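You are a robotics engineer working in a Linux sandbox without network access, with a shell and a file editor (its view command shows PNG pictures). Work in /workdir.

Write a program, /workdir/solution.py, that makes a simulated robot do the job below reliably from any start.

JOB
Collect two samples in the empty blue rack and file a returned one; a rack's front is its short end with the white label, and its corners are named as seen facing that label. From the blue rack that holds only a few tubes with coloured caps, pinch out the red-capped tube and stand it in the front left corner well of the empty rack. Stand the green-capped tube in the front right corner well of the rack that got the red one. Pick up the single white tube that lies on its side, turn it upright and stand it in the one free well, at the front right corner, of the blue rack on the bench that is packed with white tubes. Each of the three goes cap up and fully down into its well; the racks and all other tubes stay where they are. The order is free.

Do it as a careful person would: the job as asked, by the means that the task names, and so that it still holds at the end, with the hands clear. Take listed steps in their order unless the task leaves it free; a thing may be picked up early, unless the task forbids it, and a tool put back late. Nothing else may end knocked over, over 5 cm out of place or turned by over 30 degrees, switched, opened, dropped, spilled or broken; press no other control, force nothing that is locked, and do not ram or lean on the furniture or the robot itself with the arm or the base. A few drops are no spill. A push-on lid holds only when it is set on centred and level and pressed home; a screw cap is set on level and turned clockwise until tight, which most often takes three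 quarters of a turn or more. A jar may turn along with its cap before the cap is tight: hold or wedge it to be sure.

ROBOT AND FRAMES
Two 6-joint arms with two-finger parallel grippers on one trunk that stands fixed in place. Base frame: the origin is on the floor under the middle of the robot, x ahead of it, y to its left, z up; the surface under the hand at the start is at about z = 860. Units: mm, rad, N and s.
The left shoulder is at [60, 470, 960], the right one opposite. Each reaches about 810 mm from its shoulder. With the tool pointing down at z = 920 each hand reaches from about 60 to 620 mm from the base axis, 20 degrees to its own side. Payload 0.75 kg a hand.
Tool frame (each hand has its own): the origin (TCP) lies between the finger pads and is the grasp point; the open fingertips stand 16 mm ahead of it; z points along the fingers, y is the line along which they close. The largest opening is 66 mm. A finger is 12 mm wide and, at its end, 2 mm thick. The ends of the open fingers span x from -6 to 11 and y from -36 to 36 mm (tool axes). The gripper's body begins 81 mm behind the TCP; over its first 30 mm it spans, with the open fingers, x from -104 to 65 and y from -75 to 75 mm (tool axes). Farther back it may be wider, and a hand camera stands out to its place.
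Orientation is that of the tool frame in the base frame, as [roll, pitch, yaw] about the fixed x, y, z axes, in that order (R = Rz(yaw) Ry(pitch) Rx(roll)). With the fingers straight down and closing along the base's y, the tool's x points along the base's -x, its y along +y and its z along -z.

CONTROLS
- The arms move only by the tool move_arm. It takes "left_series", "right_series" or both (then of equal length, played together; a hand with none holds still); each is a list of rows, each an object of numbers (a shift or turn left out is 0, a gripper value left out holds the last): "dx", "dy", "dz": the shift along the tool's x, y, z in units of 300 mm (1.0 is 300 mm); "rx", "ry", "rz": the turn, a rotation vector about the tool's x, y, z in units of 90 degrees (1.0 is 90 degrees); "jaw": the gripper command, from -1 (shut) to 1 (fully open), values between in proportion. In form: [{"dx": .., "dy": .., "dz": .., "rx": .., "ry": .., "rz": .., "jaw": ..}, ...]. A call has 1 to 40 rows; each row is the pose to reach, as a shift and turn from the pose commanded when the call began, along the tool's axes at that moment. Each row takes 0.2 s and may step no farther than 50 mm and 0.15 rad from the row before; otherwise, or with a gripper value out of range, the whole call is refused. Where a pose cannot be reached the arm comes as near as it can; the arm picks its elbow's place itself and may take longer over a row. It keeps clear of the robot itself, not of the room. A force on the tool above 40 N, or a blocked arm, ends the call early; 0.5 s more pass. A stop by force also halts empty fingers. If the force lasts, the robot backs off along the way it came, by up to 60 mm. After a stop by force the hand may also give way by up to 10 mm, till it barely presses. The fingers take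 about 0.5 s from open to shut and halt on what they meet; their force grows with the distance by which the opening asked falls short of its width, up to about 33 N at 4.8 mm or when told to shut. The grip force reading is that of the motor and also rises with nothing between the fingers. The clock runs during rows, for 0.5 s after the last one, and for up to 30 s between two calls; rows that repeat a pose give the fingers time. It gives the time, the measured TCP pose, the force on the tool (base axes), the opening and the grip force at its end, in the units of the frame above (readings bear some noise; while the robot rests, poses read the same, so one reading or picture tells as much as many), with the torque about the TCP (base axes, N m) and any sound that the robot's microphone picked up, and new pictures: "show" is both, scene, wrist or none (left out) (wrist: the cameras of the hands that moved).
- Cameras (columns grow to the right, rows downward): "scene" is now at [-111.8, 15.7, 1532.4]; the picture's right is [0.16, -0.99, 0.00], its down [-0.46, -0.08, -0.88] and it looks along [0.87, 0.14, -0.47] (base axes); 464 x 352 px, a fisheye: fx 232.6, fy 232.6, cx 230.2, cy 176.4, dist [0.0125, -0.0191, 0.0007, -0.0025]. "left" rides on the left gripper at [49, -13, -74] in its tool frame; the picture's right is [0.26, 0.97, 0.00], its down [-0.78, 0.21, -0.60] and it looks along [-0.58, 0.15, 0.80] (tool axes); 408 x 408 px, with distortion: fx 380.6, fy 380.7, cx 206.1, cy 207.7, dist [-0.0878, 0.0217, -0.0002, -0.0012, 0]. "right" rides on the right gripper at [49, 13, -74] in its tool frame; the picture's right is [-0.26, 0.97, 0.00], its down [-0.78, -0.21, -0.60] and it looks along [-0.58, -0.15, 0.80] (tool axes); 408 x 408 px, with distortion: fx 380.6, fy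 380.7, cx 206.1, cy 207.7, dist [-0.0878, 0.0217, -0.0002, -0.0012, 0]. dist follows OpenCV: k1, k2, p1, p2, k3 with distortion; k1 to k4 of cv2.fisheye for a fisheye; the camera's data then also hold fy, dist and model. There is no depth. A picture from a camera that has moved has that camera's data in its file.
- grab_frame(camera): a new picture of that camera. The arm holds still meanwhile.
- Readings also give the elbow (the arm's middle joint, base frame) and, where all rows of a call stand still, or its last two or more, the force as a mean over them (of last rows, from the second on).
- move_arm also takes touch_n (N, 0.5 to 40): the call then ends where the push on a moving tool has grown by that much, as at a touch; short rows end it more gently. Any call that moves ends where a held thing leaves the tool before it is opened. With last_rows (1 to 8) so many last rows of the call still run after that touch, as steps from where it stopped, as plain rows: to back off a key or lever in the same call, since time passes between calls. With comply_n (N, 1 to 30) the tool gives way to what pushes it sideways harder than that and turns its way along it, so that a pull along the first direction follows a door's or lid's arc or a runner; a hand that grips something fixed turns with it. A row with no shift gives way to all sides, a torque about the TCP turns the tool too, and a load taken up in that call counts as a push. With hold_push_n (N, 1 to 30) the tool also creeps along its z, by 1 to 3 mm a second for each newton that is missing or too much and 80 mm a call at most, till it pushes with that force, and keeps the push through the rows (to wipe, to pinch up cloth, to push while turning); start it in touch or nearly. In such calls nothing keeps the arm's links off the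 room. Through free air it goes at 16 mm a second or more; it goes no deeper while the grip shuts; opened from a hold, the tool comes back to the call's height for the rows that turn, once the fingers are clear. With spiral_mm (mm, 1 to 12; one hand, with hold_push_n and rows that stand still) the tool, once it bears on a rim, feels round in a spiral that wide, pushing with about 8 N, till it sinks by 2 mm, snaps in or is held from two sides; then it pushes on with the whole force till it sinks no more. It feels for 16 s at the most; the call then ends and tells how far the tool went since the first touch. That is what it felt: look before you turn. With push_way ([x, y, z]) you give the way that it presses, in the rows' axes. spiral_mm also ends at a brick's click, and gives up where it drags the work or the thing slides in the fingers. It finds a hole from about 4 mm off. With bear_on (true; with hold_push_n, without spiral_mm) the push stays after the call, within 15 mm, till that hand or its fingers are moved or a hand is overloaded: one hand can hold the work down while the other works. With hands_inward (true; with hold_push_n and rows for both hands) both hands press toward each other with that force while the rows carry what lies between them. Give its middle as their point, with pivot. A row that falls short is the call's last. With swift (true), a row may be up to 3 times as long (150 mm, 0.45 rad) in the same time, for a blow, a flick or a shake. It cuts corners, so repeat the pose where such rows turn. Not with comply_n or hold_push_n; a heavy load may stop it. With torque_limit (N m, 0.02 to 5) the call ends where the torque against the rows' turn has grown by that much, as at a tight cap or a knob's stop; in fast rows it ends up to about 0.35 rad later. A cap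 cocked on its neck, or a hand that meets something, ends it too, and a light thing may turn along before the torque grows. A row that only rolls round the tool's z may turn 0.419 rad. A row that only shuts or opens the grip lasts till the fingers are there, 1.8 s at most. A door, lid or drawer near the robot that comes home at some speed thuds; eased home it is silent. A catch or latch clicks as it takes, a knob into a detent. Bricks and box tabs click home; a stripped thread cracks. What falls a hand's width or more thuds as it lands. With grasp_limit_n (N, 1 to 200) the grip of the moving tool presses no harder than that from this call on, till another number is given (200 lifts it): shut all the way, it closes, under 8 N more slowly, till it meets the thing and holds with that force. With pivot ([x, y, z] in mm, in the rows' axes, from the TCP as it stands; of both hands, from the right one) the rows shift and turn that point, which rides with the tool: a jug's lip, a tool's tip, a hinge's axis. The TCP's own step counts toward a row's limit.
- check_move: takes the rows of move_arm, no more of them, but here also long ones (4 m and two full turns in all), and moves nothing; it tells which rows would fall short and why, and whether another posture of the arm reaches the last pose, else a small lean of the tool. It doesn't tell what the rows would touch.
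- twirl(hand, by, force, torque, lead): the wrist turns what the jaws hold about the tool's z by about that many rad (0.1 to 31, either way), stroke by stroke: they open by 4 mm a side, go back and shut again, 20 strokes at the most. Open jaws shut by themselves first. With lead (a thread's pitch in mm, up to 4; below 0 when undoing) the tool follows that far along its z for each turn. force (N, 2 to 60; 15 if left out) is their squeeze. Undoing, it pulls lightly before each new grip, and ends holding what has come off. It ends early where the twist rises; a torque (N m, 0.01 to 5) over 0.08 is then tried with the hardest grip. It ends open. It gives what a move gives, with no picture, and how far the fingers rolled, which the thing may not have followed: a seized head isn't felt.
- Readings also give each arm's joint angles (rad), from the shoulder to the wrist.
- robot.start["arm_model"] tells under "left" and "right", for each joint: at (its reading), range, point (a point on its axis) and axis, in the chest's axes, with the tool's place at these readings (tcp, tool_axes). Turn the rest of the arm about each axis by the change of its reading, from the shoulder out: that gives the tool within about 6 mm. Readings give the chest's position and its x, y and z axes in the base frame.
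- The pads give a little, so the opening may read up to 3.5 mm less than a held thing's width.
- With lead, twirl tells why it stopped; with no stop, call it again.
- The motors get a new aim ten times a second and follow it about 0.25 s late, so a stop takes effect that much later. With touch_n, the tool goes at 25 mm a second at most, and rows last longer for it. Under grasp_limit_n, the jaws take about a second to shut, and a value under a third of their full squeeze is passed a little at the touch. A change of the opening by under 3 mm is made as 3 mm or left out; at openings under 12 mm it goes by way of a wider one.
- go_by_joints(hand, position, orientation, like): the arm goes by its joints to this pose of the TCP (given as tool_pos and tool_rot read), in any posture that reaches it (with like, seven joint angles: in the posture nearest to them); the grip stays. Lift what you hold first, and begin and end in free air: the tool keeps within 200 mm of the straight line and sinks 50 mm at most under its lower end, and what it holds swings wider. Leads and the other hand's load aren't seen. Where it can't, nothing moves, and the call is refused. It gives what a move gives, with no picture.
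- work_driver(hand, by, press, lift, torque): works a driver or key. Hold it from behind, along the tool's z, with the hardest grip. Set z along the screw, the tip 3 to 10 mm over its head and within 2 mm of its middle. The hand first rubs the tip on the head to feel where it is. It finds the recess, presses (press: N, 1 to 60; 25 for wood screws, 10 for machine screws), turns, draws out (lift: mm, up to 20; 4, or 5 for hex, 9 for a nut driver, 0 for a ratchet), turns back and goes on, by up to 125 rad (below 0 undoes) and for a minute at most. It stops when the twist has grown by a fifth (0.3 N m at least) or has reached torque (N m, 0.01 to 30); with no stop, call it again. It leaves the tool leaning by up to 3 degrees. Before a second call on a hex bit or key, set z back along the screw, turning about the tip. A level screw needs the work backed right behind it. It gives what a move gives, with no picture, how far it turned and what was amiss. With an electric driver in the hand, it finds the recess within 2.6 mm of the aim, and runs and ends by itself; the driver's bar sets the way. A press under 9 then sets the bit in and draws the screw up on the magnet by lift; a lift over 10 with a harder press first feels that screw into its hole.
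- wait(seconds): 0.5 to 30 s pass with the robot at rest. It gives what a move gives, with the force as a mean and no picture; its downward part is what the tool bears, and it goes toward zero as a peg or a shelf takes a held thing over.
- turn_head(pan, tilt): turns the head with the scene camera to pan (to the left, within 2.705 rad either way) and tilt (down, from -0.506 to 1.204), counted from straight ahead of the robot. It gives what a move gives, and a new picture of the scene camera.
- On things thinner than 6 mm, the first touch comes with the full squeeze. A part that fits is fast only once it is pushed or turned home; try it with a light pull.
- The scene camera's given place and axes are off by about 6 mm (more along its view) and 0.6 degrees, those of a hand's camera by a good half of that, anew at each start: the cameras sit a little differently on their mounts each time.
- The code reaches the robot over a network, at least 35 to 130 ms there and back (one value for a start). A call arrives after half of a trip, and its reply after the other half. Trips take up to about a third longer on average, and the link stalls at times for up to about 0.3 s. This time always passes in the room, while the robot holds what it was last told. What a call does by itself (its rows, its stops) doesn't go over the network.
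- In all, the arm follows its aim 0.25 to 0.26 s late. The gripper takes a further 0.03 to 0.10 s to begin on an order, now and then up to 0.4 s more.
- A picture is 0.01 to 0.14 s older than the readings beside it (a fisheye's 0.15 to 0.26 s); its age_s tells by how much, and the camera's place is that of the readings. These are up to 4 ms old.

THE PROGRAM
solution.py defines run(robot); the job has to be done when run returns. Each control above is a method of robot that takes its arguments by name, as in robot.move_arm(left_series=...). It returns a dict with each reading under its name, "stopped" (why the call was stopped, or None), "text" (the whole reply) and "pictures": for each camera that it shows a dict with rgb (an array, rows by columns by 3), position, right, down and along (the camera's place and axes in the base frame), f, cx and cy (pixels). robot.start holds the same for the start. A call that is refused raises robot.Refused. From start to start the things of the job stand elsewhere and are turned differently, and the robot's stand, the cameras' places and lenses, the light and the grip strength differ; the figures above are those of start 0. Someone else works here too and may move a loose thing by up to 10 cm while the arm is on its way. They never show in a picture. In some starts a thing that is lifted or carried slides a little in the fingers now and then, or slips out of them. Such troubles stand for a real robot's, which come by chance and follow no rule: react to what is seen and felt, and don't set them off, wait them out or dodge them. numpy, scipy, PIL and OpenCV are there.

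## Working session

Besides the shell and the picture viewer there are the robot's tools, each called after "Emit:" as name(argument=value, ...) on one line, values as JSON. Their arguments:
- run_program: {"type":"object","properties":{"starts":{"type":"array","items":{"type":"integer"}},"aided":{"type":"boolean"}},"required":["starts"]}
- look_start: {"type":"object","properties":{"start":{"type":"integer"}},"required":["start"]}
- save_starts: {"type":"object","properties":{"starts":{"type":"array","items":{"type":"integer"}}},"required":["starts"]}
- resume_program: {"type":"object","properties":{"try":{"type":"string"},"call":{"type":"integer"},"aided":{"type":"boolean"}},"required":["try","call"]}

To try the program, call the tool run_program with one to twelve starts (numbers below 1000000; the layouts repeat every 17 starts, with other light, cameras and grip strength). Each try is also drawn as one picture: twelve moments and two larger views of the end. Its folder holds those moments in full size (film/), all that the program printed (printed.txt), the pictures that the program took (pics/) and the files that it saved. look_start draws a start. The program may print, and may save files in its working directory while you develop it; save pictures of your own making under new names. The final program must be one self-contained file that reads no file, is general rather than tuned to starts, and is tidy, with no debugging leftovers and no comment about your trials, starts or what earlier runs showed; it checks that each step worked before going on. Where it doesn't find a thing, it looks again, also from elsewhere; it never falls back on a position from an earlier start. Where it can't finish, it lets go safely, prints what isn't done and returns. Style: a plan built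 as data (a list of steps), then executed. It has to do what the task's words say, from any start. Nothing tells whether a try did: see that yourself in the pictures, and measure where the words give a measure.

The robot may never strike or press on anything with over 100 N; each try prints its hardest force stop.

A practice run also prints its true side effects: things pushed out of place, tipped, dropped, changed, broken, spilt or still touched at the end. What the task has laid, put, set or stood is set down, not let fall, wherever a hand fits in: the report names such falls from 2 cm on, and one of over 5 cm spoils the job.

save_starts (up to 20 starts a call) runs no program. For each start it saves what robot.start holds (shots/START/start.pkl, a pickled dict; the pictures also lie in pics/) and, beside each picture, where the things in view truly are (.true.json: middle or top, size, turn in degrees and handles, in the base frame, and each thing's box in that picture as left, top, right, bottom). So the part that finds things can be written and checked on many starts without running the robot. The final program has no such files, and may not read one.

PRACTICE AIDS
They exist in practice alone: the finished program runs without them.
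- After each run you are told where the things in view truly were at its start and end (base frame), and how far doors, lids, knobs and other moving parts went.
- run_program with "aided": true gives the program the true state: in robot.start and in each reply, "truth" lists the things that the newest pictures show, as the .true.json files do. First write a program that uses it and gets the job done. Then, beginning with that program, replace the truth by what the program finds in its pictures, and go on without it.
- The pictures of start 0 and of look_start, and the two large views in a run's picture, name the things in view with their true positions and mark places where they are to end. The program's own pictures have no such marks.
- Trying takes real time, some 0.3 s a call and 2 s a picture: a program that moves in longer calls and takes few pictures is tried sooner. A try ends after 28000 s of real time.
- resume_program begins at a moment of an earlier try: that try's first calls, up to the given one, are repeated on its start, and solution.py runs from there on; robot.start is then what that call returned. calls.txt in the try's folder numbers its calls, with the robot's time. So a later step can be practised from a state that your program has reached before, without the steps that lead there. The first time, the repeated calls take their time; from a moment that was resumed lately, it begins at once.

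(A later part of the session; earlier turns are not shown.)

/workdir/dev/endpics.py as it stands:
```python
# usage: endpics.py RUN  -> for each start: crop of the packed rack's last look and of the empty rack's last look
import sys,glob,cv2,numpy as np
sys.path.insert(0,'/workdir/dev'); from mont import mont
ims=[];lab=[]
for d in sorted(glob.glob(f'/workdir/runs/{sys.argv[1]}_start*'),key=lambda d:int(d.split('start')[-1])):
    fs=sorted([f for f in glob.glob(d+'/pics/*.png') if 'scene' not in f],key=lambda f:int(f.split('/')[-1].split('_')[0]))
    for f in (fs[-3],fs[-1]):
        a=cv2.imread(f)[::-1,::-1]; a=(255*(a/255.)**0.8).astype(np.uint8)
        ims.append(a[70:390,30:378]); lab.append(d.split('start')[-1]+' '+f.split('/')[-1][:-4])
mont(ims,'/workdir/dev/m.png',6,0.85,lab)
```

View /workdir/dev/m.png

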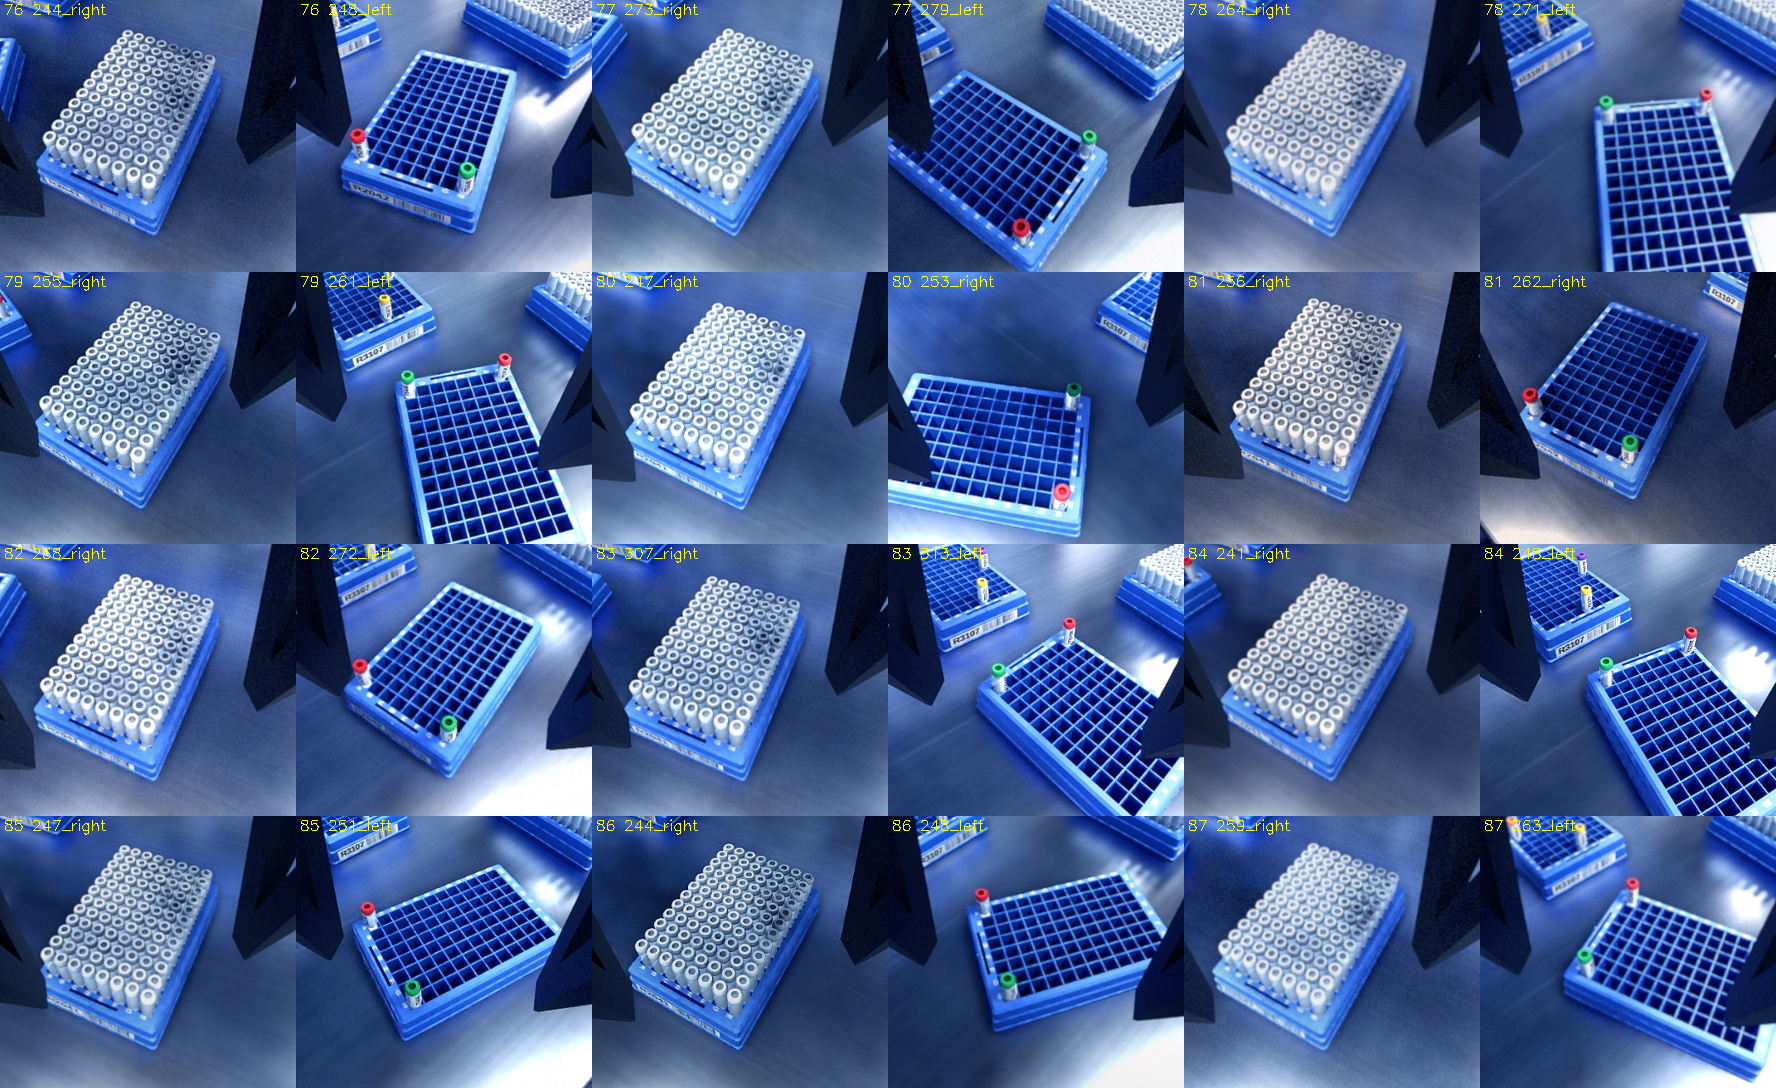

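Emit:
run_program(starts=[88,89,90,91,92,93,94,95,96,97,98,99])

```text
start 88: the program ran to its end; ended at 402 s after 260 calls; force stops 0; side effects: none; picture: runs/036_start88/film.png
truly, at the start (base frame, mm): empty rack well a1 top [431.0, -47.0, 862.0], turned 72.0 degrees; green capped tube middle [520.0, -32.0, 881.0], turned -90.0 degrees; empty rack well h1 top [450.0, 13.0, 862.0], turned 72.0 degrees; stray tube middle [410.0, 179.0, 864.0], turned -90.0 degrees; full rack well h1 top [370.0, -202.0, 862.0], turned -90.0 degrees; empty tube rack middle [393.0, -2.0, 872.0], turned 72.0 degrees; sample tube middle [370.0, -139.0, 883.0], turned 135.0 degrees; sample tube middle [370.0, -148.0, 883.0], turned 90.0 degrees; sample tube middle [370.0, -157.0, 883.0], turned 0.0 degrees; sample tube middle [370.0, -166.0, 883.0], turned 135.0 degrees; sample tube middle [370.0, -175.0, 883.0], turned 0.0 degrees; sample tube middle [379.0, -139.0, 883.0], turned 180.0 degrees; sample tube middle [379.0, -148.0, 883.0], turned 45.0 degrees; sample tube middle [379.0, -157.0, 883.0], turned 45.0 degrees; sample tube middle [370.0, -184.0, 883.0], turned 180.0 degrees; sample tube middle [379.0, -166.0, 883.0], turned 135.0 degrees
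truly, at the end (base frame, mm): red capped tube middle [429.0, -48.0, 881.0], turned -109.0 degrees; empty rack well a1 top [429.0, -48.0, 862.0], turned 72.0 degrees; empty rack well h1 top [448.0, 12.0, 862.0], turned 72.0 degrees; stray tube middle [370.0, -202.0, 883.0], turned -51.0 degrees; full rack well h1 top [371.0, -202.0, 862.0], turned -90.0 degrees; sample tube middle [380.0, -202.0, 883.0], turned -45.0 degrees; sample tube middle [389.0, -202.0, 883.0], turned -90.0 degrees; sample tube middle [371.0, -193.0, 883.0], turned 0.0 degrees; sample tube middle [380.0, -193.0, 883.0], turned -180.0 degrees; sample tube middle [398.0, -202.0, 883.0], turned 0.0 degrees; sample tube middle [389.0, -193.0, 883.0], turned -45.0 degrees; sample tube middle [371.0, -184.0, 883.0], turned -180.0 degrees; sample tube middle [407.0, -202.0, 883.0], turned -45.0 degrees; sample tube middle [380.0, -184.0, 883.0], turned 135.0 degrees; sample tube middle [398.0, -193.0, 883.0], turned 0.0 degrees; sample tube middle [416.0, -202.0, 883.0], turned -180.0 degrees
truly, parts that move: clear key slides from 0 (shut) to 2 (open) mm: -0 at the start, -0 to -0 on the way, -0 at the end; covers drawer slides from 0 (shut) to 380 (open) mm: 0 at the start, 0 to 0 on the way, 0 at the end; scanner hood turns from 0 (shut) to 100 (open) degrees: -0 at the start, -0 to -0 on the way, -0 at the end; picker guard slides from 0 (shut) to 300 (open) mm: 0 at the start, 0 to 0 on the way, 0 at the end; scan key slides from 0 (shut) to 2 (open) mm: -0 at the start, -0 to -0 on the way, -0 at the end
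The green tube: the tube landed on the well's rim.
The white tube: the lying tube is not where it was.
All three tubes stand in their wells.

start 89: the program ran to its end; ended at 351 s after 232 calls; force stops 0; side effects: none; picture: runs/036_start89/film.png
truly, at the start (base frame, mm): red capped tube middle [470.0, -19.0, 881.0], turned -90.0 degrees; empty rack well a1 top [396.0, -63.0, 862.0], turned 114.0 degrees; empty rack well h1 top [371.0, -5.0, 862.0], turned 114.0 degrees; stray tube middle [360.0, 129.0, 864.0], turned -90.0 degrees; full rack well h1 top [320.0, -252.0, 862.0], turned -90.0 degrees; sample tube middle [320.0, -189.0, 883.0], turned 135.0 degrees; sample tube middle [329.0, -189.0, 883.0], turned 180.0 degrees; sample tube middle [320.0, -198.0, 883.0], turned 90.0 degrees; sample tube middle [338.0, -189.0, 883.0], turned -90.0 degrees; sample tube middle [329.0, -198.0, 883.0], turned 45.0 degrees; sample tube middle [338.0, -198.0, 883.0], turned -45.0 degrees; sample tube middle [347.0, -189.0, 883.0], turned 180.0 degrees; sample tube middle [320.0, -207.0, 883.0], turned 0.0 degrees; sample tube middle [329.0, -207.0, 883.0], turned 45.0 degrees; sample tube middle [347.0, -198.0, 883.0], turned -90.0 degrees; sample tube middle [338.0, -207.0, 883.0], turned 0.0 degrees
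truly, at the end (base frame, mm): red capped tube middle [393.0, -65.0, 881.0], turned -11.0 degrees; empty rack well a1 top [393.0, -65.0, 862.0], turned 113.0 degrees; empty rack well h1 top [369.0, -7.0, 862.0], turned 113.0 degrees; stray tube middle [321.0, -251.0, 883.0], turned 125.0 degrees; full rack well h1 top [321.0, -251.0, 862.0], turned -90.0 degrees; sample tube middle [330.0, -251.0, 883.0], turned -45.0 degrees; sample tube middle [339.0, -251.0, 883.0], turned -90.0 degrees; sample tube middle [348.0, -251.0, 883.0], turned 0.0 degrees; sample tube middle [321.0, -242.0, 883.0], turned 0.0 degrees; sample tube middle [330.0, -242.0, 883.0], turned 180.0 degrees; sample tube middle [357.0, -251.0, 883.0], turned -45.0 degrees; sample tube middle [339.0, -242.0, 883.0], turned -45.0 degrees; sample tube middle [366.0, -251.0, 883.0], turned 180.0 degrees; sample tube middle [348.0, -242.0, 883.0], turned 0.0 degrees; sample tube middle [321.0, -233.0, 883.0], turned 180.0 degrees; sample tube middle [330.0, -233.0, 883.0], turned 135.0 degrees
truly, parts that move: scan key slides from 0 (shut) to 2 (open) mm: -0 at the start, -0 to -0 on the way, -0 at the end; covers drawer slides from 0 (shut) to 380 (open) mm: 0 at the start, 0 to 0 on the way, 0 at the end; scanner hood turns from 0 (shut) to 100 (open) degrees: -0 at the start, -0 to -0 on the way, -0 at the end; clear key slides from 0 (shut) to 2 (open) mm: -0 at the start, -0 to -0 on the way, -0 at the end
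The red tube: the tube landed on the well's rim.
All three tubes stand in their wells.

start 90: the program ran to its end; ended at 331 s after 214 calls; force stops 0; side effects: none; picture: runs/036_start90/film.png
truly, at the start (base frame, mm): empty rack well a1 top [386.0, -2.0, 862.0], turned 100.0 degrees; green capped tube middle [470.0, -32.0, 881.0], turned -90.0 degrees; empty rack well h1 top [375.0, 60.0, 862.0], turned 100.0 degrees; stray tube middle [360.0, 179.0, 864.0], turned -90.0 degrees; full rack well h1 top [320.0, -202.0, 862.0], turned -90.0 degrees; sample tube middle [329.0, -139.0, 883.0], turned 180.0 degrees; sample tube middle [338.0, -139.0, 883.0], turned -90.0 degrees; sample tube middle [320.0, -139.0, 883.0], turned 135.0 degrees; sample tube middle [347.0, -139.0, 883.0], turned 180.0 degrees; sample tube middle [356.0, -139.0, 883.0], turned 45.0 degrees; sample tube middle [329.0, -148.0, 883.0], turned 45.0 degrees; sample tube middle [338.0, -148.0, 883.0], turned -45.0 degrees; sample tube middle [320.0, -148.0, 883.0], turned 90.0 degrees; sample tube middle [347.0, -148.0, 883.0], turned -90.0 degrees; sample tube middle [365.0, -139.0, 883.0], turned 90.0 degrees; sample tube middle [356.0, -148.0, 883.0], turned -90.0 degrees
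truly, at the end (base frame, mm): red capped tube middle [387.0, -3.0, 881.0], turned -116.0 degrees; empty rack well a1 top [387.0, -3.0, 862.0], turned 100.0 degrees; green capped tube middle [376.0, 59.0, 881.0], turned -49.0 degrees; empty rack well h1 top [376.0, 59.0, 862.0], turned 100.0 degrees; full rack well h1 top [320.0, -202.0, 862.0], turned -90.0 degrees; sample tube middle [383.0, -202.0, 883.0], turned 90.0 degrees; sample tube middle [392.0, -202.0, 883.0], turned 0.0 degrees; sample tube middle [383.0, -193.0, 883.0], turned 135.0 degrees; sample tube middle [401.0, -202.0, 883.0], turned 90.0 degrees; sample tube middle [374.0, -184.0, 883.0], turned 0.0 degrees; sample tube middle [392.0, -193.0, 883.0], turned 90.0 degrees; sample tube middle [410.0, -202.0, 883.0], turned -135.0 degrees; sample tube middle [383.0, -184.0, 883.0], turned 45.0 degrees; sample tube middle [401.0, -193.0, 883.0], turned 45.0 degrees; sample tube middle [419.0, -202.0, 883.0], turned -45.0 degrees; sample tube middle [392.0, -184.0, 883.0], turned -135.0 degrees
truly, parts that move: scan key slides from 0 (shut) to 2 (open) mm: -0 at the start, -0 to -0 on the way, -0 at the end; scanner hood turns from 0 (shut) to 100 (open) degrees: -0 at the start, -0 to -0 on the way, -0 at the end; covers drawer slides from 0 (shut) to 380 (open) mm: 0 at the start, 0 to 0 on the way, 0 at the end; picker guard slides from 0 (shut) to 300 (open) mm: 0 at the start, 0 to 0 on the way, 0 at the end; clear key slides from 0 (shut) to 2 (open) mm: -0 at the start, -0 to -0 on the way, -0 at the end
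All three tubes stand in their wells.

start 91: the program ran to its end; ended at 383 s after 232 calls; force stops 0; side effects: none; picture: runs/036_start91/film.png
truly, at the start (base frame, mm): red capped tube middle [471.0, 81.0, 881.0], turned -90.0 degrees; empty rack well a1 top [390.0, 15.0, 862.0], turned 108.0 degrees; green capped tube middle [471.0, 18.0, 881.0], turned -90.0 degrees; empty rack well h1 top [371.0, 75.0, 862.0], turned 108.0 degrees; stray tube middle [360.0, 229.0, 864.0], turned -90.0 degrees; full rack well h1 top [320.0, -152.0, 862.0], turned -90.0 degrees; sample tube middle [320.0, -89.0, 883.0], turned 135.0 degrees; sample tube middle [320.0, -98.0, 883.0], turned 90.0 degrees; sample tube middle [320.0, -107.0, 883.0], turned 0.0 degrees; sample tube middle [329.0, -89.0, 883.0], turned 180.0 degrees; sample tube middle [329.0, -98.0, 883.0], turned 45.0 degrees; sample tube middle [320.0, -116.0, 883.0], turned 135.0 degrees; sample tube middle [329.0, -107.0, 883.0], turned 45.0 degrees; sample tube middle [338.0, -89.0, 883.0], turned -90.0 degrees; sample tube middle [338.0, -98.0, 883.0], turned -45.0 degrees; sample tube middle [329.0, -116.0, 883.0], turned 135.0 degrees
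truly, at the end (base frame, mm): red capped tube middle [390.0, 15.0, 881.0], turned -109.0 degrees; empty rack well a1 top [390.0, 15.0, 862.0], turned 108.0 degrees; green capped tube middle [371.0, 75.0, 881.0], turned -130.0 degrees; empty rack well h1 top [371.0, 75.0, 862.0], turned 108.0 degrees; full rack well h1 top [321.0, -152.0, 862.0], turned -90.0 degrees; sample tube middle [366.0, -152.0, 883.0], turned -180.0 degrees; sample tube middle [375.0, -152.0, 883.0], turned 90.0 degrees; sample tube middle [357.0, -143.0, 883.0], turned -90.0 degrees; sample tube middle [384.0, -152.0, 883.0], turned 90.0 degrees; sample tube middle [366.0, -143.0, 883.0], turned -45.0 degrees; sample tube middle [393.0, -152.0, 883.0], turned 0.0 degrees; sample tube middle [375.0, -143.0, 883.0], turned 0.0 degrees; sample tube middle [402.0, -152.0, 883.0], turned 90.0 degrees; sample tube middle [357.0, -134.0, 883.0], turned -90.0 degrees; sample tube middle [384.0, -143.0, 883.0], turned 135.0 degrees; sample tube middle [366.0, -134.0, 883.0], turned 90.0 degrees
truly, parts that move: clear key slides from 0 (shut) to 2 (open) mm: -0 at the start, -0 to -0 on the way, -0 at the end; scanner hood turns from 0 (shut) to 100 (open) degrees: -0 at the start, -0 to -0 on the way, -0 at the end; covers drawer slides from 0 (shut) to 380 (open) mm: 0 at the start, 0 to 0 on the way, 0 at the end; picker guard slides from 0 (shut) to 300 (open) mm: 0 at the start, 0 to 0 on the way, 0 at the end; scan key slides from 0 (shut) to 2 (open) mm: -0 at the start, -0 to -0 on the way, -0 at the end
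The white tube: the tube was not seen clearly in the other hand.
The white tube: the tube was not seen clearly in the other hand.
All three tubes stand in their wells.

start 92: the program ran to its end; ended at 335 s after 221 calls; force stops 0; side effects: none; picture: runs/036_start92/film.png
truly, at the start (base frame, mm): empty rack well a1 top [346.0, 68.0, 862.0], turned -156.0 degrees; empty rack well h1 top [288.0, 42.0, 862.0], turned -156.0 degrees; stray tube middle [360.0, 179.0, 864.0], turned -90.0 degrees; full rack well h1 top [320.0, -202.0, 862.0], turned -90.0 degrees; sample tube middle [329.0, -139.0, 883.0], turned 180.0 degrees; sample tube middle [320.0, -139.0, 883.0], turned 135.0 degrees; sample tube middle [338.0, -139.0, 883.0], turned -90.0 degrees; sample tube middle [329.0, -148.0, 883.0], turned 45.0 degrees; sample tube middle [320.0, -148.0, 883.0], turned 90.0 degrees; sample tube middle [347.0, -139.0, 883.0], turned 180.0 degrees; sample tube middle [338.0, -148.0, 883.0], turned -45.0 degrees; sample tube middle [347.0, -148.0, 883.0], turned -90.0 degrees; sample tube middle [329.0, -157.0, 883.0], turned 45.0 degrees; sample tube middle [356.0, -139.0, 883.0], turned 45.0 degrees; sample tube middle [320.0, -157.0, 883.0], turned 0.0 degrees; sample tube middle [338.0, -157.0, 883.0], turned 0.0 degrees
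truly, at the end (base frame, mm): red capped tube middle [345.0, 69.0, 881.0], turned -112.0 degrees; empty rack well a1 top [346.0, 68.0, 862.0], turned -156.0 degrees; green capped tube middle [288.0, 42.0, 881.0], turned -110.0 degrees; empty rack well h1 top [288.0, 43.0, 862.0], turned -156.0 degrees; stray tube middle [320.0, -201.0, 883.0], turned -105.0 degrees; full rack well h1 top [321.0, -201.0, 862.0], turned -90.0 degrees; sample tube middle [330.0, -201.0, 883.0], turned -45.0 degrees; sample tube middle [339.0, -201.0, 883.0], turned -90.0 degrees; sample tube middle [348.0, -201.0, 883.0], turned 0.0 degrees; sample tube middle [321.0, -192.0, 883.0], turned 0.0 degrees; sample tube middle [357.0, -201.0, 883.0], turned -45.0 degrees; sample tube middle [330.0, -192.0, 883.0], turned 180.0 degrees; sample tube middle [339.0, -192.0, 883.0], turned -45.0 degrees; sample tube middle [366.0, -201.0, 883.0], turned 180.0 degrees; sample tube middle [348.0, -192.0, 883.0], turned 0.0 degrees; sample tube middle [321.0, -183.0, 883.0], turned 180.0 degrees
truly, parts that move: scan key slides from 0 (shut) to 2 (open) mm: -0 at the start, -0 to -0 on the way, -0 at the end; scanner hood turns from 0 (shut) to 100 (open) degrees: -0 at the start, -0 to -0 on the way, -0 at the end; covers drawer slides from 0 (shut) to 380 (open) mm: 0 at the start, 0 to 0 on the way, 0 at the end; clear key slides from 0 (shut) to 2 (open) mm: -0 at the start, -0 to -0 on the way, -0 at the end; picker guard slides from 0 (shut) to 300 (open) mm: 0 at the start, 0 to 0 on the way, 0 at the end
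All three tubes stand in their wells.

start 93: the program ran to its end; ended at 330 s after 216 calls; force stops 0; side effects: none; picture: runs/036_start93/film.png
truly, at the start (base frame, mm): red capped tube middle [520.0, 32.0, 881.0], turned -90.0 degrees; empty rack well a1 top [386.0, 51.0, 862.0], turned -151.0 degrees; green capped tube middle [520.0, -31.0, 881.0], turned -90.0 degrees; empty rack well h1 top [331.0, 20.0, 862.0], turned -151.0 degrees; stray tube middle [410.0, 179.0, 864.0], turned -90.0 degrees; full rack well h1 top [370.0, -201.0, 862.0], turned -90.0 degrees; sample tube middle [371.0, -139.0, 883.0], turned 135.0 degrees; sample tube middle [371.0, -148.0, 883.0], turned 90.0 degrees; sample tube middle [370.0, -157.0, 883.0], turned 0.0 degrees; sample tube middle [371.0, -166.0, 883.0], turned 135.0 degrees; sample tube middle [380.0, -138.0, 883.0], turned 180.0 degrees; sample tube middle [379.0, -148.0, 883.0], turned 45.0 degrees; sample tube middle [379.0, -157.0, 883.0], turned 45.0 degrees; sample tube middle [370.0, -175.0, 883.0], turned 0.0 degrees; sample tube middle [380.0, -166.0, 883.0], turned 135.0 degrees; sample tube middle [388.0, -138.0, 883.0], turned -90.0 degrees
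truly, at the end (base frame, mm): red capped tube middle [385.0, 51.0, 881.0], turned -128.0 degrees; empty rack well a1 top [385.0, 51.0, 862.0], turned -151.0 degrees; green capped tube middle [330.0, 21.0, 881.0], turned -122.0 degrees; empty rack well h1 top [330.0, 21.0, 862.0], turned -151.0 degrees; stray tube middle [370.0, -202.0, 883.0], turned 158.0 degrees; full rack well h1 top [370.0, -202.0, 862.0], turned -90.0 degrees; sample tube middle [379.0, -202.0, 883.0], turned -45.0 degrees; sample tube middle [370.0, -193.0, 883.0], turned 0.0 degrees; sample tube middle [388.0, -202.0, 883.0], turned -90.0 degrees; sample tube middle [379.0, -193.0, 883.0], turned -180.0 degrees; sample tube middle [397.0, -202.0, 883.0], turned 0.0 degrees; sample tube middle [388.0, -193.0, 883.0], turned -45.0 degrees; sample tube middle [370.0, -184.0, 883.0], turned -180.0 degrees; sample tube middle [406.0, -202.0, 883.0], turned -45.0 degrees; sample tube middle [379.0, -184.0, 883.0], turned 135.0 degrees; sample tube middle [397.0, -193.0, 883.0], turned 0.0 degrees
truly, parts that move: clear key slides from 0 (shut) to 2 (open) mm: -0 at the start, -0 to -0 on the way, -0 at the end; covers drawer slides from 0 (shut) to 380 (open) mm: 0 at the start, 0 to 0 on the way, 0 at the end; scanner hood turns from 0 (shut) to 100 (open) degrees: -0 at the start, -0 to -0 on the way, -0 at the end; picker guard slides from 0 (shut) to 300 (open) mm: 0 at the start, 0 to 0 on the way, 0 at the end
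All three tubes stand in their wells.

start 94: the program ran to its end; ended at 366 s after 239 calls; force stops 0; side effects: none; picture: runs/036_start94/film.png
truly, at the start (base frame, mm): red capped tube middle [520.0, 82.0, 881.0], turned -90.0 degrees; empty rack well a1 top [335.0, 66.0, 862.0], turned -77.0 degrees; empty rack well h1 top [349.0, 5.0, 862.0], turned -77.0 degrees; stray tube middle [410.0, 229.0, 864.0], turned -90.0 degrees; full rack well h1 top [370.0, -151.0, 862.0], turned -90.0 degrees; sample tube middle [370.0, -143.0, 883.0], turned 0.0 degrees; sample tube middle [371.0, -133.0, 883.0], turned 180.0 degrees; sample tube middle [370.0, -125.0, 883.0], turned 0.0 degrees; sample tube middle [371.0, -116.0, 883.0], turned 135.0 degrees; sample tube middle [380.0, -142.0, 883.0], turned 180.0 degrees; sample tube middle [379.0, -151.0, 883.0], turned -45.0 degrees; sample tube middle [380.0, -134.0, 883.0], turned 135.0 degrees; sample tube middle [380.0, -125.0, 883.0], turned 135.0 degrees; sample tube middle [370.0, -107.0, 883.0], turned 0.0 degrees; sample tube middle [380.0, -116.0, 883.0], turned 135.0 degrees; sample tube middle [388.0, -142.0, 883.0], turned -45.0 degrees
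truly, at the end (base frame, mm): red capped tube middle [334.0, 65.0, 881.0], turned -78.0 degrees; empty rack well a1 top [334.0, 65.0, 862.0], turned -76.0 degrees; green capped tube middle [349.0, 4.0, 881.0], turned -30.0 degrees; empty rack well h1 top [349.0, 4.0, 862.0], turned -76.0 degrees; stray tube middle [371.0, -152.0, 883.0], turned -75.0 degrees; full rack well h1 top [371.0, -152.0, 862.0], turned -90.0 degrees; sample tube middle [380.0, -152.0, 883.0], turned -45.0 degrees; sample tube middle [389.0, -152.0, 883.0], turned -90.0 degrees; sample tube middle [371.0, -143.0, 883.0], turned 0.0 degrees; sample tube middle [398.0, -152.0, 883.0], turned 0.0 degrees; sample tube middle [380.0, -143.0, 883.0], turned -180.0 degrees; sample tube middle [407.0, -152.0, 883.0], turned -45.0 degrees; sample tube middle [389.0, -143.0, 883.0], turned -45.0 degrees; sample tube middle [371.0, -134.0, 883.0], turned -180.0 degrees; sample tube middle [416.0, -152.0, 883.0], turned -180.0 degrees; sample tube middle [398.0, -143.0, 883.0], turned 0.0 degrees
truly, parts that move: scan key slides from 0 (shut) to 2 (open) mm: -0 at the start, -0 to -0 on the way, -0 at the end; scanner hood turns from 0 (shut) to 100 (open) degrees: -0 at the start, -0 to -0 on the way, -0 at the end; covers drawer slides from 0 (shut) to 380 (open) mm: 0 at the start, 0 to 0 on the way, 0 at the end; picker guard slides from 0 (shut) to 300 (open) mm: 0 at the start, 0 to 0 on the way, 0 at the end; clear key slides from 0 (shut) to 2 (open) mm: -0 at the start, -0 to -0 on the way, -0 at the end
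The white tube: the tube landed on the well's rim.
All three tubes stand in their wells.

start 95: the program ran to its end; ended at 334 s after 215 calls; force stops 0; side effects: none; picture: runs/036_start95/film.png
truly, at the start (base frame, mm): empty rack well a1 top [336.0, -36.0, 862.0], turned 53.0 degrees; green capped tube middle [470.0, -31.0, 881.0], turned -90.0 degrees; empty rack well h1 top [374.0, 14.0, 862.0], turned 53.0 degrees; stray tube middle [360.0, 179.0, 864.0], turned -90.0 degrees; full rack well h1 top [320.0, -201.0, 862.0], turned -90.0 degrees; empty tube rack middle [316.0, 19.0, 872.0], turned 53.0 degrees; sample tube middle [321.0, -139.0, 883.0], turned 135.0 degrees; sample tube middle [321.0, -148.0, 883.0], turned 90.0 degrees; sample tube middle [330.0, -138.0, 883.0], turned 180.0 degrees; tube cap middle [470.0, -4.0, 902.0], turned -90.0 degrees; sample tube middle [329.0, -148.0, 883.0], turned 45.0 degrees; sample tube middle [320.0, -157.0, 883.0], turned 0.0 degrees; sample tube middle [338.0, -138.0, 883.0], turned -90.0 degrees; sample tube middle [329.0, -157.0, 883.0], turned 45.0 degrees; sample tube middle [338.0, -147.0, 883.0], turned -45.0 degrees; sample tube middle [321.0, -166.0, 883.0], turned 135.0 degrees
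truly, at the end (base frame, mm): red capped tube middle [337.0, -35.0, 881.0], turned -98.0 degrees; empty rack well a1 top [336.0, -35.0, 862.0], turned 53.0 degrees; green capped tube middle [374.0, 16.0, 881.0], turned -43.0 degrees; empty rack well h1 top [374.0, 15.0, 862.0], turned 53.0 degrees; full rack well h1 top [321.0, -202.0, 862.0], turned -90.0 degrees; sample tube middle [357.0, -202.0, 883.0], turned -45.0 degrees; sample tube middle [366.0, -202.0, 883.0], turned -180.0 degrees; sample tube middle [375.0, -202.0, 883.0], turned 90.0 degrees; sample tube middle [357.0, -193.0, 883.0], turned -90.0 degrees; sample tube middle [366.0, -193.0, 883.0], turned -45.0 degrees; sample tube middle [384.0, -202.0, 883.0], turned 90.0 degrees; sample tube middle [348.0, -184.0, 883.0], turned -90.0 degrees; sample tube middle [375.0, -193.0, 883.0], turned 0.0 degrees; sample tube middle [357.0, -184.0, 883.0], turned -90.0 degrees; sample tube middle [393.0, -202.0, 883.0], turned 0.0 degrees; sample tube middle [384.0, -193.0, 883.0], turned 135.0 degrees
truly, parts that move: scan key slides from 0 (shut) to 2 (open) mm: -0 at the start, -0 to -0 on the way, -0 at the end; clear key slides from 0 (shut) to 2 (open) mm: -0 at the start, -0 to -0 on the way, -0 at the end; scanner hood turns from 0 (shut) to 100 (open) degrees: -0 at the start, -0 to -0 on the way, -0 at the end; covers drawer slides from 0 (shut) to 380 (open) mm: 0 at the start, 0 to 0 on the way, 0 at the end; picker guard slides from 0 (shut) to 300 (open) mm: 0 at the start, 0 to 0 on the way, 0 at the end
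All three tubes stand in their wells.

start 96: the program ran to its end; ended at 379 s after 236 calls; force stops 0; side effects: none; picture: runs/036_start96/film.png
truly, at the start (base frame, mm): empty rack well a1 top [422.0, 10.0, 862.0], turned 68.0 degrees; empty rack well h1 top [446.0, 69.0, 862.0], turned 68.0 degrees; stray tube middle [410.0, 229.0, 864.0], turned -90.0 degrees; full rack well h1 top [370.0, -152.0, 862.0], turned -90.0 degrees; sample tube middle [370.0, -107.0, 883.0], turned 0.0 degrees; sample tube middle [370.0, -116.0, 883.0], turned 135.0 degrees; sample tube middle [370.0, -98.0, 883.0], turned 90.0 degrees; sample tube middle [370.0, -125.0, 883.0], turned 0.0 degrees; sample tube middle [370.0, -89.0, 883.0], turned 135.0 degrees; sample tube middle [370.0, -134.0, 883.0], turned 180.0 degrees; sample tube middle [370.0, -143.0, 883.0], turned 0.0 degrees; sample tube middle [379.0, -107.0, 883.0], turned 45.0 degrees; sample tube middle [379.0, -116.0, 883.0], turned 135.0 degrees; sample tube middle [379.0, -98.0, 883.0], turned 45.0 degrees; sample tube middle [379.0, -125.0, 883.0], turned 135.0 degrees; sample tube middle [379.0, -89.0, 883.0], turned 180.0 degrees
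truly, at the end (base frame, mm): red capped tube middle [420.0, 10.0, 881.0], turned -107.0 degrees; empty rack well a1 top [420.0, 10.0, 862.0], turned 67.0 degrees; green capped tube middle [444.0, 69.0, 881.0], turned -139.0 degrees; empty rack well h1 top [444.0, 68.0, 862.0], turned 67.0 degrees; full rack well h1 top [370.0, -152.0, 862.0], turned -90.0 degrees; sample tube middle [460.0, -152.0, 883.0], turned -135.0 degrees; sample tube middle [451.0, -143.0, 883.0], turned 45.0 degrees; sample tube middle [442.0, -134.0, 883.0], turned -135.0 degrees; sample tube middle [469.0, -152.0, 883.0], turned -45.0 degrees; sample tube middle [460.0, -143.0, 883.0], turned -45.0 degrees; sample tube middle [433.0, -125.0, 883.0], turned -135.0 degrees; sample tube middle [451.0, -134.0, 883.0], turned -45.0 degrees; sample tube middle [424.0, -116.0, 883.0], turned -135.0 degrees; sample tube middle [469.0, -143.0, 883.0], turned -180.0 degrees; sample tube middle [442.0, -125.0, 883.0], turned -135.0 degrees; full rack middle [420.0, -120.0, 872.0], turned -90.0 degrees
truly, parts that move: clear key slides from 0 (shut) to 2 (open) mm: -0 at the start, -0 to -0 on the way, -0 at the end; scan key slides from 0 (shut) to 2 (open) mm: -0 at the start, -0 to -0 on the way, -0 at the end; scanner hood turns from 0 (shut) to 100 (open) degrees: -0 at the start, -0 to -0 on the way, -0 at the end; covers drawer slides from 0 (shut) to 380 (open) mm: 0 at the start, 0 to 0 on the way, 0 at the end; picker guard slides from 0 (shut) to 300 (open) mm: 0 at the start, 0 to 0 on the way, 0 at the end
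The red tube: the tube landed on the well's rim.
All three tubes stand in their wells.

start 97: the program ran to its end; ended at 406 s after 253 calls; force stops 0; side effects: none; picture: runs/036_start97/film.png
truly, at the start (base frame, mm): red capped tube middle [470.0, -19.0, 881.0], turned -90.0 degrees; empty rack well a1 top [313.0, -92.0, 862.0], turned 34.0 degrees; empty rack well h1 top [365.0, -56.0, 862.0], turned 34.0 degrees; stray tube middle [360.0, 129.0, 864.0], turned -90.0 degrees; full rack well h1 top [320.0, -252.0, 862.0], turned -90.0 degrees; sample tube middle [365.0, -216.0, 883.0], turned 90.0 degrees; sample tube middle [365.0, -207.0, 883.0], turned -135.0 degrees; sample tube middle [374.0, -216.0, 883.0], turned -135.0 degrees; sample tube middle [374.0, -207.0, 883.0], turned 180.0 degrees; sample tube middle [356.0, -216.0, 883.0], turned -135.0 degrees; sample tube middle [365.0, -225.0, 883.0], turned -45.0 degrees; sample tube middle [356.0, -207.0, 883.0], turned -45.0 degrees; sample tube middle [374.0, -225.0, 883.0], turned 90.0 degrees; sample tube middle [356.0, -225.0, 883.0], turned 0.0 degrees; sample tube middle [365.0, -198.0, 883.0], turned -90.0 degrees; sample tube middle [383.0, -216.0, 883.0], turned 0.0 degrees
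truly, at the end (base frame, mm): red capped tube middle [311.0, -91.0, 881.0], turned -41.0 degrees; empty rack well a1 top [311.0, -91.0, 862.0], turned 34.0 degrees; green capped tube middle [363.0, -56.0, 881.0], turned -35.0 degrees; empty rack well h1 top [363.0, -56.0, 862.0], turned 34.0 degrees; stray tube middle [320.0, -252.0, 883.0], turned -74.0 degrees; full rack well h1 top [320.0, -251.0, 862.0], turned -90.0 degrees; sample tube middle [329.0, -252.0, 883.0], turned -45.0 degrees; sample tube middle [338.0, -252.0, 883.0], turned -90.0 degrees; sample tube middle [347.0, -252.0, 883.0], turned 0.0 degrees; sample tube middle [320.0, -243.0, 883.0], turned 0.0 degrees; sample tube middle [329.0, -243.0, 883.0], turned 180.0 degrees; sample tube middle [356.0, -252.0, 883.0], turned -45.0 degrees; sample tube middle [338.0, -243.0, 883.0], turned -45.0 degrees; sample tube middle [365.0, -252.0, 883.0], turned 180.0 degrees; sample tube middle [347.0, -243.0, 883.0], turned 0.0 degrees; sample tube middle [320.0, -233.0, 883.0], turned 180.0 degrees
truly, parts that move: scan key slides from 0 (shut) to 2 (open) mm: -0 at the start, -0 to -0 on the way, -0 at the end; covers drawer slides from 0 (shut) to 380 (open) mm: 0 at the start, 0 to 0 on the way, 0 at the end; scanner hood turns from 0 (shut) to 100 (open) degrees: -0 at the start, -0 to -0 on the way, -0 at the end; clear key slides from 0 (shut) to 2 (open) mm: -0 at the start, -0 to -0 on the way, -0 at the end
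The green tube: the tube landed on the well's rim.
All three tubes stand in their wells.

start 98: the program ran to its end; ended at 375 s after 242 calls; force stops 0; side effects: none; picture: runs/036_start98/film.png
truly, at the start (base frame, mm): red capped tube middle [470.0, -19.0, 881.0], turned -90.0 degrees; empty rack well a1 top [265.0, -17.0, 862.0], turned -73.0 degrees; empty rack well h1 top [284.0, -78.0, 862.0], turned -73.0 degrees; stray tube middle [360.0, 129.0, 864.0], turned -90.0 degrees; full rack well h1 top [320.0, -252.0, 862.0], turned -90.0 degrees; sample tube middle [365.0, -198.0, 883.0], turned -90.0 degrees; sample tube middle [365.0, -207.0, 883.0], turned -135.0 degrees; sample tube middle [356.0, -198.0, 883.0], turned -90.0 degrees; sample tube middle [356.0, -207.0, 883.0], turned -45.0 degrees; sample tube middle [374.0, -198.0, 883.0], turned -45.0 degrees; sample tube middle [365.0, -189.0, 883.0], turned 90.0 degrees; sample tube middle [374.0, -207.0, 883.0], turned 180.0 degrees; sample tube middle [356.0, -189.0, 883.0], turned 45.0 degrees; sample tube middle [374.0, -189.0, 883.0], turned 135.0 degrees; sample tube middle [365.0, -216.0, 883.0], turned 90.0 degrees; sample tube middle [347.0, -198.0, 883.0], turned -90.0 degrees
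truly, at the end (base frame, mm): empty rack well a1 top [265.0, -16.0, 862.0], turned -73.0 degrees; green capped tube middle [284.0, -77.0, 881.0], turned -71.0 degrees; empty rack well h1 top [284.0, -77.0, 862.0], turned -73.0 degrees; stray tube middle [320.0, -252.0, 883.0], turned -95.0 degrees; full rack well h1 top [320.0, -252.0, 862.0], turned -90.0 degrees; sample tube middle [329.0, -252.0, 883.0], turned -45.0 degrees; sample tube middle [338.0, -252.0, 883.0], turned -90.0 degrees; sample tube middle [320.0, -243.0, 883.0], turned 0.0 degrees; sample tube middle [347.0, -252.0, 883.0], turned 0.0 degrees; sample tube middle [329.0, -243.0, 883.0], turned -180.0 degrees; sample tube middle [338.0, -243.0, 883.0], turned -45.0 degrees; sample tube middle [356.0, -252.0, 883.0], turned -45.0 degrees; sample tube middle [320.0, -234.0, 883.0], turned -180.0 degrees; sample tube middle [347.0, -243.0, 883.0], turned 0.0 degrees; sample tube middle [365.0, -252.0, 883.0], turned -180.0 degrees; sample tube middle [329.0, -234.0, 883.0], turned 135.0 degrees
truly, parts that move: scan key slides from 0 (shut) to 2 (open) mm: -0 at the start, -0 to -0 on the way, -0 at the end; clear key slides from 0 (shut) to 2 (open) mm: -0 at the start, -0 to -0 on the way, -0 at the end; covers drawer slides from 0 (shut) to 380 (open) mm: 0 at the start, 0 to 0 on the way, 0 at the end; scanner hood turns from 0 (shut) to 100 (open) degrees: -0 at the start, -0 to -0 on the way, -0 at the end
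The red tube: the rack is not seen around the tube.
All three tubes stand in their wells.

start 99: the program ran to its end; ended at 404 s after 248 calls; force stops 0; side effects: none; picture: runs/036_start99/film.png
truly, at the start (base frame, mm): empty rack well a1 top [415.0, 66.0, 862.0], turned -165.0 degrees; green capped tube middle [520.0, -31.0, 881.0], turned -90.0 degrees; empty rack well h1 top [355.0, 49.0, 862.0], turned -165.0 degrees; stray tube middle [410.0, 179.0, 864.0], turned -90.0 degrees; full rack well h1 top [370.0, -201.0, 862.0], turned -90.0 degrees; sample tube middle [371.0, -139.0, 883.0], turned 135.0 degrees; sample tube middle [371.0, -148.0, 883.0], turned 90.0 degrees; sample tube middle [370.0, -157.0, 883.0], turned 0.0 degrees; sample tube middle [380.0, -138.0, 883.0], turned 180.0 degrees; sample tube middle [379.0, -148.0, 883.0], turned 45.0 degrees; sample tube middle [371.0, -166.0, 883.0], turned 135.0 degrees; sample tube middle [379.0, -157.0, 883.0], turned 45.0 degrees; sample tube middle [388.0, -138.0, 883.0], turned -90.0 degrees; sample tube middle [388.0, -147.0, 883.0], turned -45.0 degrees; sample tube middle [370.0, -175.0, 883.0], turned 0.0 degrees; sample tube middle [380.0, -166.0, 883.0], turned 135.0 degrees
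truly, at the end (base frame, mm): red capped tube middle [415.0, 66.0, 881.0], turned -140.0 degrees; empty rack well a1 top [415.0, 66.0, 862.0], turned -164.0 degrees; green capped tube middle [354.0, 49.0, 881.0], turned -109.0 degrees; empty rack well h1 top [354.0, 49.0, 862.0], turned -164.0 degrees; full rack well h1 top [371.0, -201.0, 862.0], turned -90.0 degrees; sample tube middle [407.0, -201.0, 883.0], turned -45.0 degrees; sample tube middle [398.0, -192.0, 883.0], turned 0.0 degrees; sample tube middle [416.0, -201.0, 883.0], turned -180.0 degrees; sample tube middle [407.0, -192.0, 883.0], turned -90.0 degrees; sample tube middle [425.0, -201.0, 883.0], turned 90.0 degrees; sample tube middle [398.0, -183.0, 883.0], turned -90.0 degrees; sample tube middle [416.0, -192.0, 883.0], turned -45.0 degrees; sample tube middle [389.0, -174.0, 883.0], turned -90.0 degrees; sample tube middle [407.0, -183.0, 883.0], turned -90.0 degrees; sample tube middle [434.0, -201.0, 883.0], turned 90.0 degrees; sample tube middle [425.0, -192.0, 883.0], turned 0.0 degrees
truly, parts that move: clear key slides from 0 (shut) to 2 (open) mm: -0 at the start, -0 to -0 on the way, -0 at the end; scan key slides from 0 (shut) to 2 (open) mm: -0 at the start, -0 to -0 on the way, -0 at the end; covers drawer slides from 0 (shut) to 380 (open) mm: 0 at the start, 0 to 0 on the way, 0 at the end; scanner hood turns from 0 (shut) to 100 (open) degrees: -0 at the start, -0 to -0 on the way, -0 at the end; picker guard slides from 0 (shut) to 300 (open) mm: 0 at the start, 0 to 0 on the way, 0 at the end
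The white tube: the rack is not where it was.
The white tube: the rack has been moved.
All three tubes stand in their wells.
```

```bash
cd /workdir; python3 dev/endpics.py 036; for s in 036_start91 036_start98 036_start99 036_start88 035_start78 035_start83; do echo $s $(ls runs/$s/pics/*.png | xargs -n1 basename | sed 's/.png//; s/_right/r/; s/_left/l/' | tail -n +24 | tr '\n' ' '); done; cat dev/mont.py | tail -20
```

```text
036_start91 067l 081r 083r 084l 093r 094l 101r 112l 114l 120l 134r 135r 136l 145r 146l 152r 163l 166r 169r 171l 173l 177l 181l 196r 198r 200r 207r 209r 211r 218r 220r 223r 236l 237l 238r 244l 246r 254l 263r 266l 268l
036_start98 067r 083l 084l 085r 095l 096r 102l 109l 111l 113l 116l 121l 122l 124r 132l 133r 140l 150r 153r 158r 171l 172l 174r 182l 183r 190l 200r 203l 205l 209l 213l 217l 232r 234r 236r 249l 250l 251r 258l 259r 267l 272r 276r 278r
036_start99 066l 081r 082r 083l 092r 093l 100r 111l 114r 119r 135l 136l 137r 146l 147r 153l 164l 166l 168l 171l 173r 175l 178l 180l 183l 188l 202r 204r 206r 220l 223l 225l 228l 230l 233l 234l 235r 242l 247l 249l 252l 254l 257l 258l 259r 266l 267r 275l 281r 284l 286l
036_start88 062l 065l 067l 073l 088r 089r 090l 099r 100l 107r 118r 120r 126r 140l 141l 142r 151l 152r 163l 164l 165r 174l 175r 181l 192r 195l 197l 200l 202r 204l 207l 209l 212l 217r 219r 221r 224l 226l 228l 231l 236l 250r 252r 254r 267l 268l 269r 276l 277r 285l 292r 295r 297r
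035_start78 064l 080r 081r 082l 091r 092l 099r 110r 112r 118r 132l 133l 134r 143l 144r 151l 161l 163l 165l 168l 170r 172l 175l 177l 180l 185l 189r 191r 194r 196l 198l 200l 204l 208l 222r 225r 227r 240l 241l 242r 248l 250r 258l 264r 268r 271l
035_start83 066l 081r 083r 084l 093r 094l 102r 113r 115r 121r 135l 136l 137r 146l 147r 154l 164l 167r 170l 172l 177l 181l 186r 188r 190r 192l 195l 197l 202l 206l 220r 223r 225r 238l 239l 240r 247l 248r 260l 261l 262r 269l 270r 282l 284l 285r 291l 292r 300l 307r 310r 313l
import sys,cv2,numpy as np,glob
def mont(ims,out,cols=3,scale=1.0,labels=None):
    o=[]
    for i,im in enumerate(ims):
        if scale!=1: im=cv2.resize(im,None,fx=scale,fy=scale,interpolation=cv2.INTER_CUBIC)
        im=np.ascontiguousarray(im)
        if labels: cv2.putText(im,labels[i],(3,14),0,0.5,(0,255,255),1)
        o.append(im)
    h=max(i.shape[0] for i in o); w=max(i.shape[1] for i in o)
    rows=(len(o)+cols-1)//cols
    M=np.zeros((rows*h,cols*w,3),np.uint8)
    for i,im in enumerate(o): M[i//cols*h:i//cols*h+im.shape[0],i%cols*w:i%cols*w+im.shape[1]]=im
    cv2.imwrite(out,M)
if __name__=='__main__':
    d=sys.argv[1]; cols=int(sys.argv[2]); sc=float(sys.argv[3])
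    fs=[sorted(glob.glob(f'{d}/pics/{a}*.png'))[0] for a in sys.argv[4:]]
    mont([cv2.imread(f)[::-1,::-1] if 'scene' not in f else cv2.imread(f) for f in fs],'dev/m.png',cols,sc,[f.split('/')[-1] for f in fs])
```

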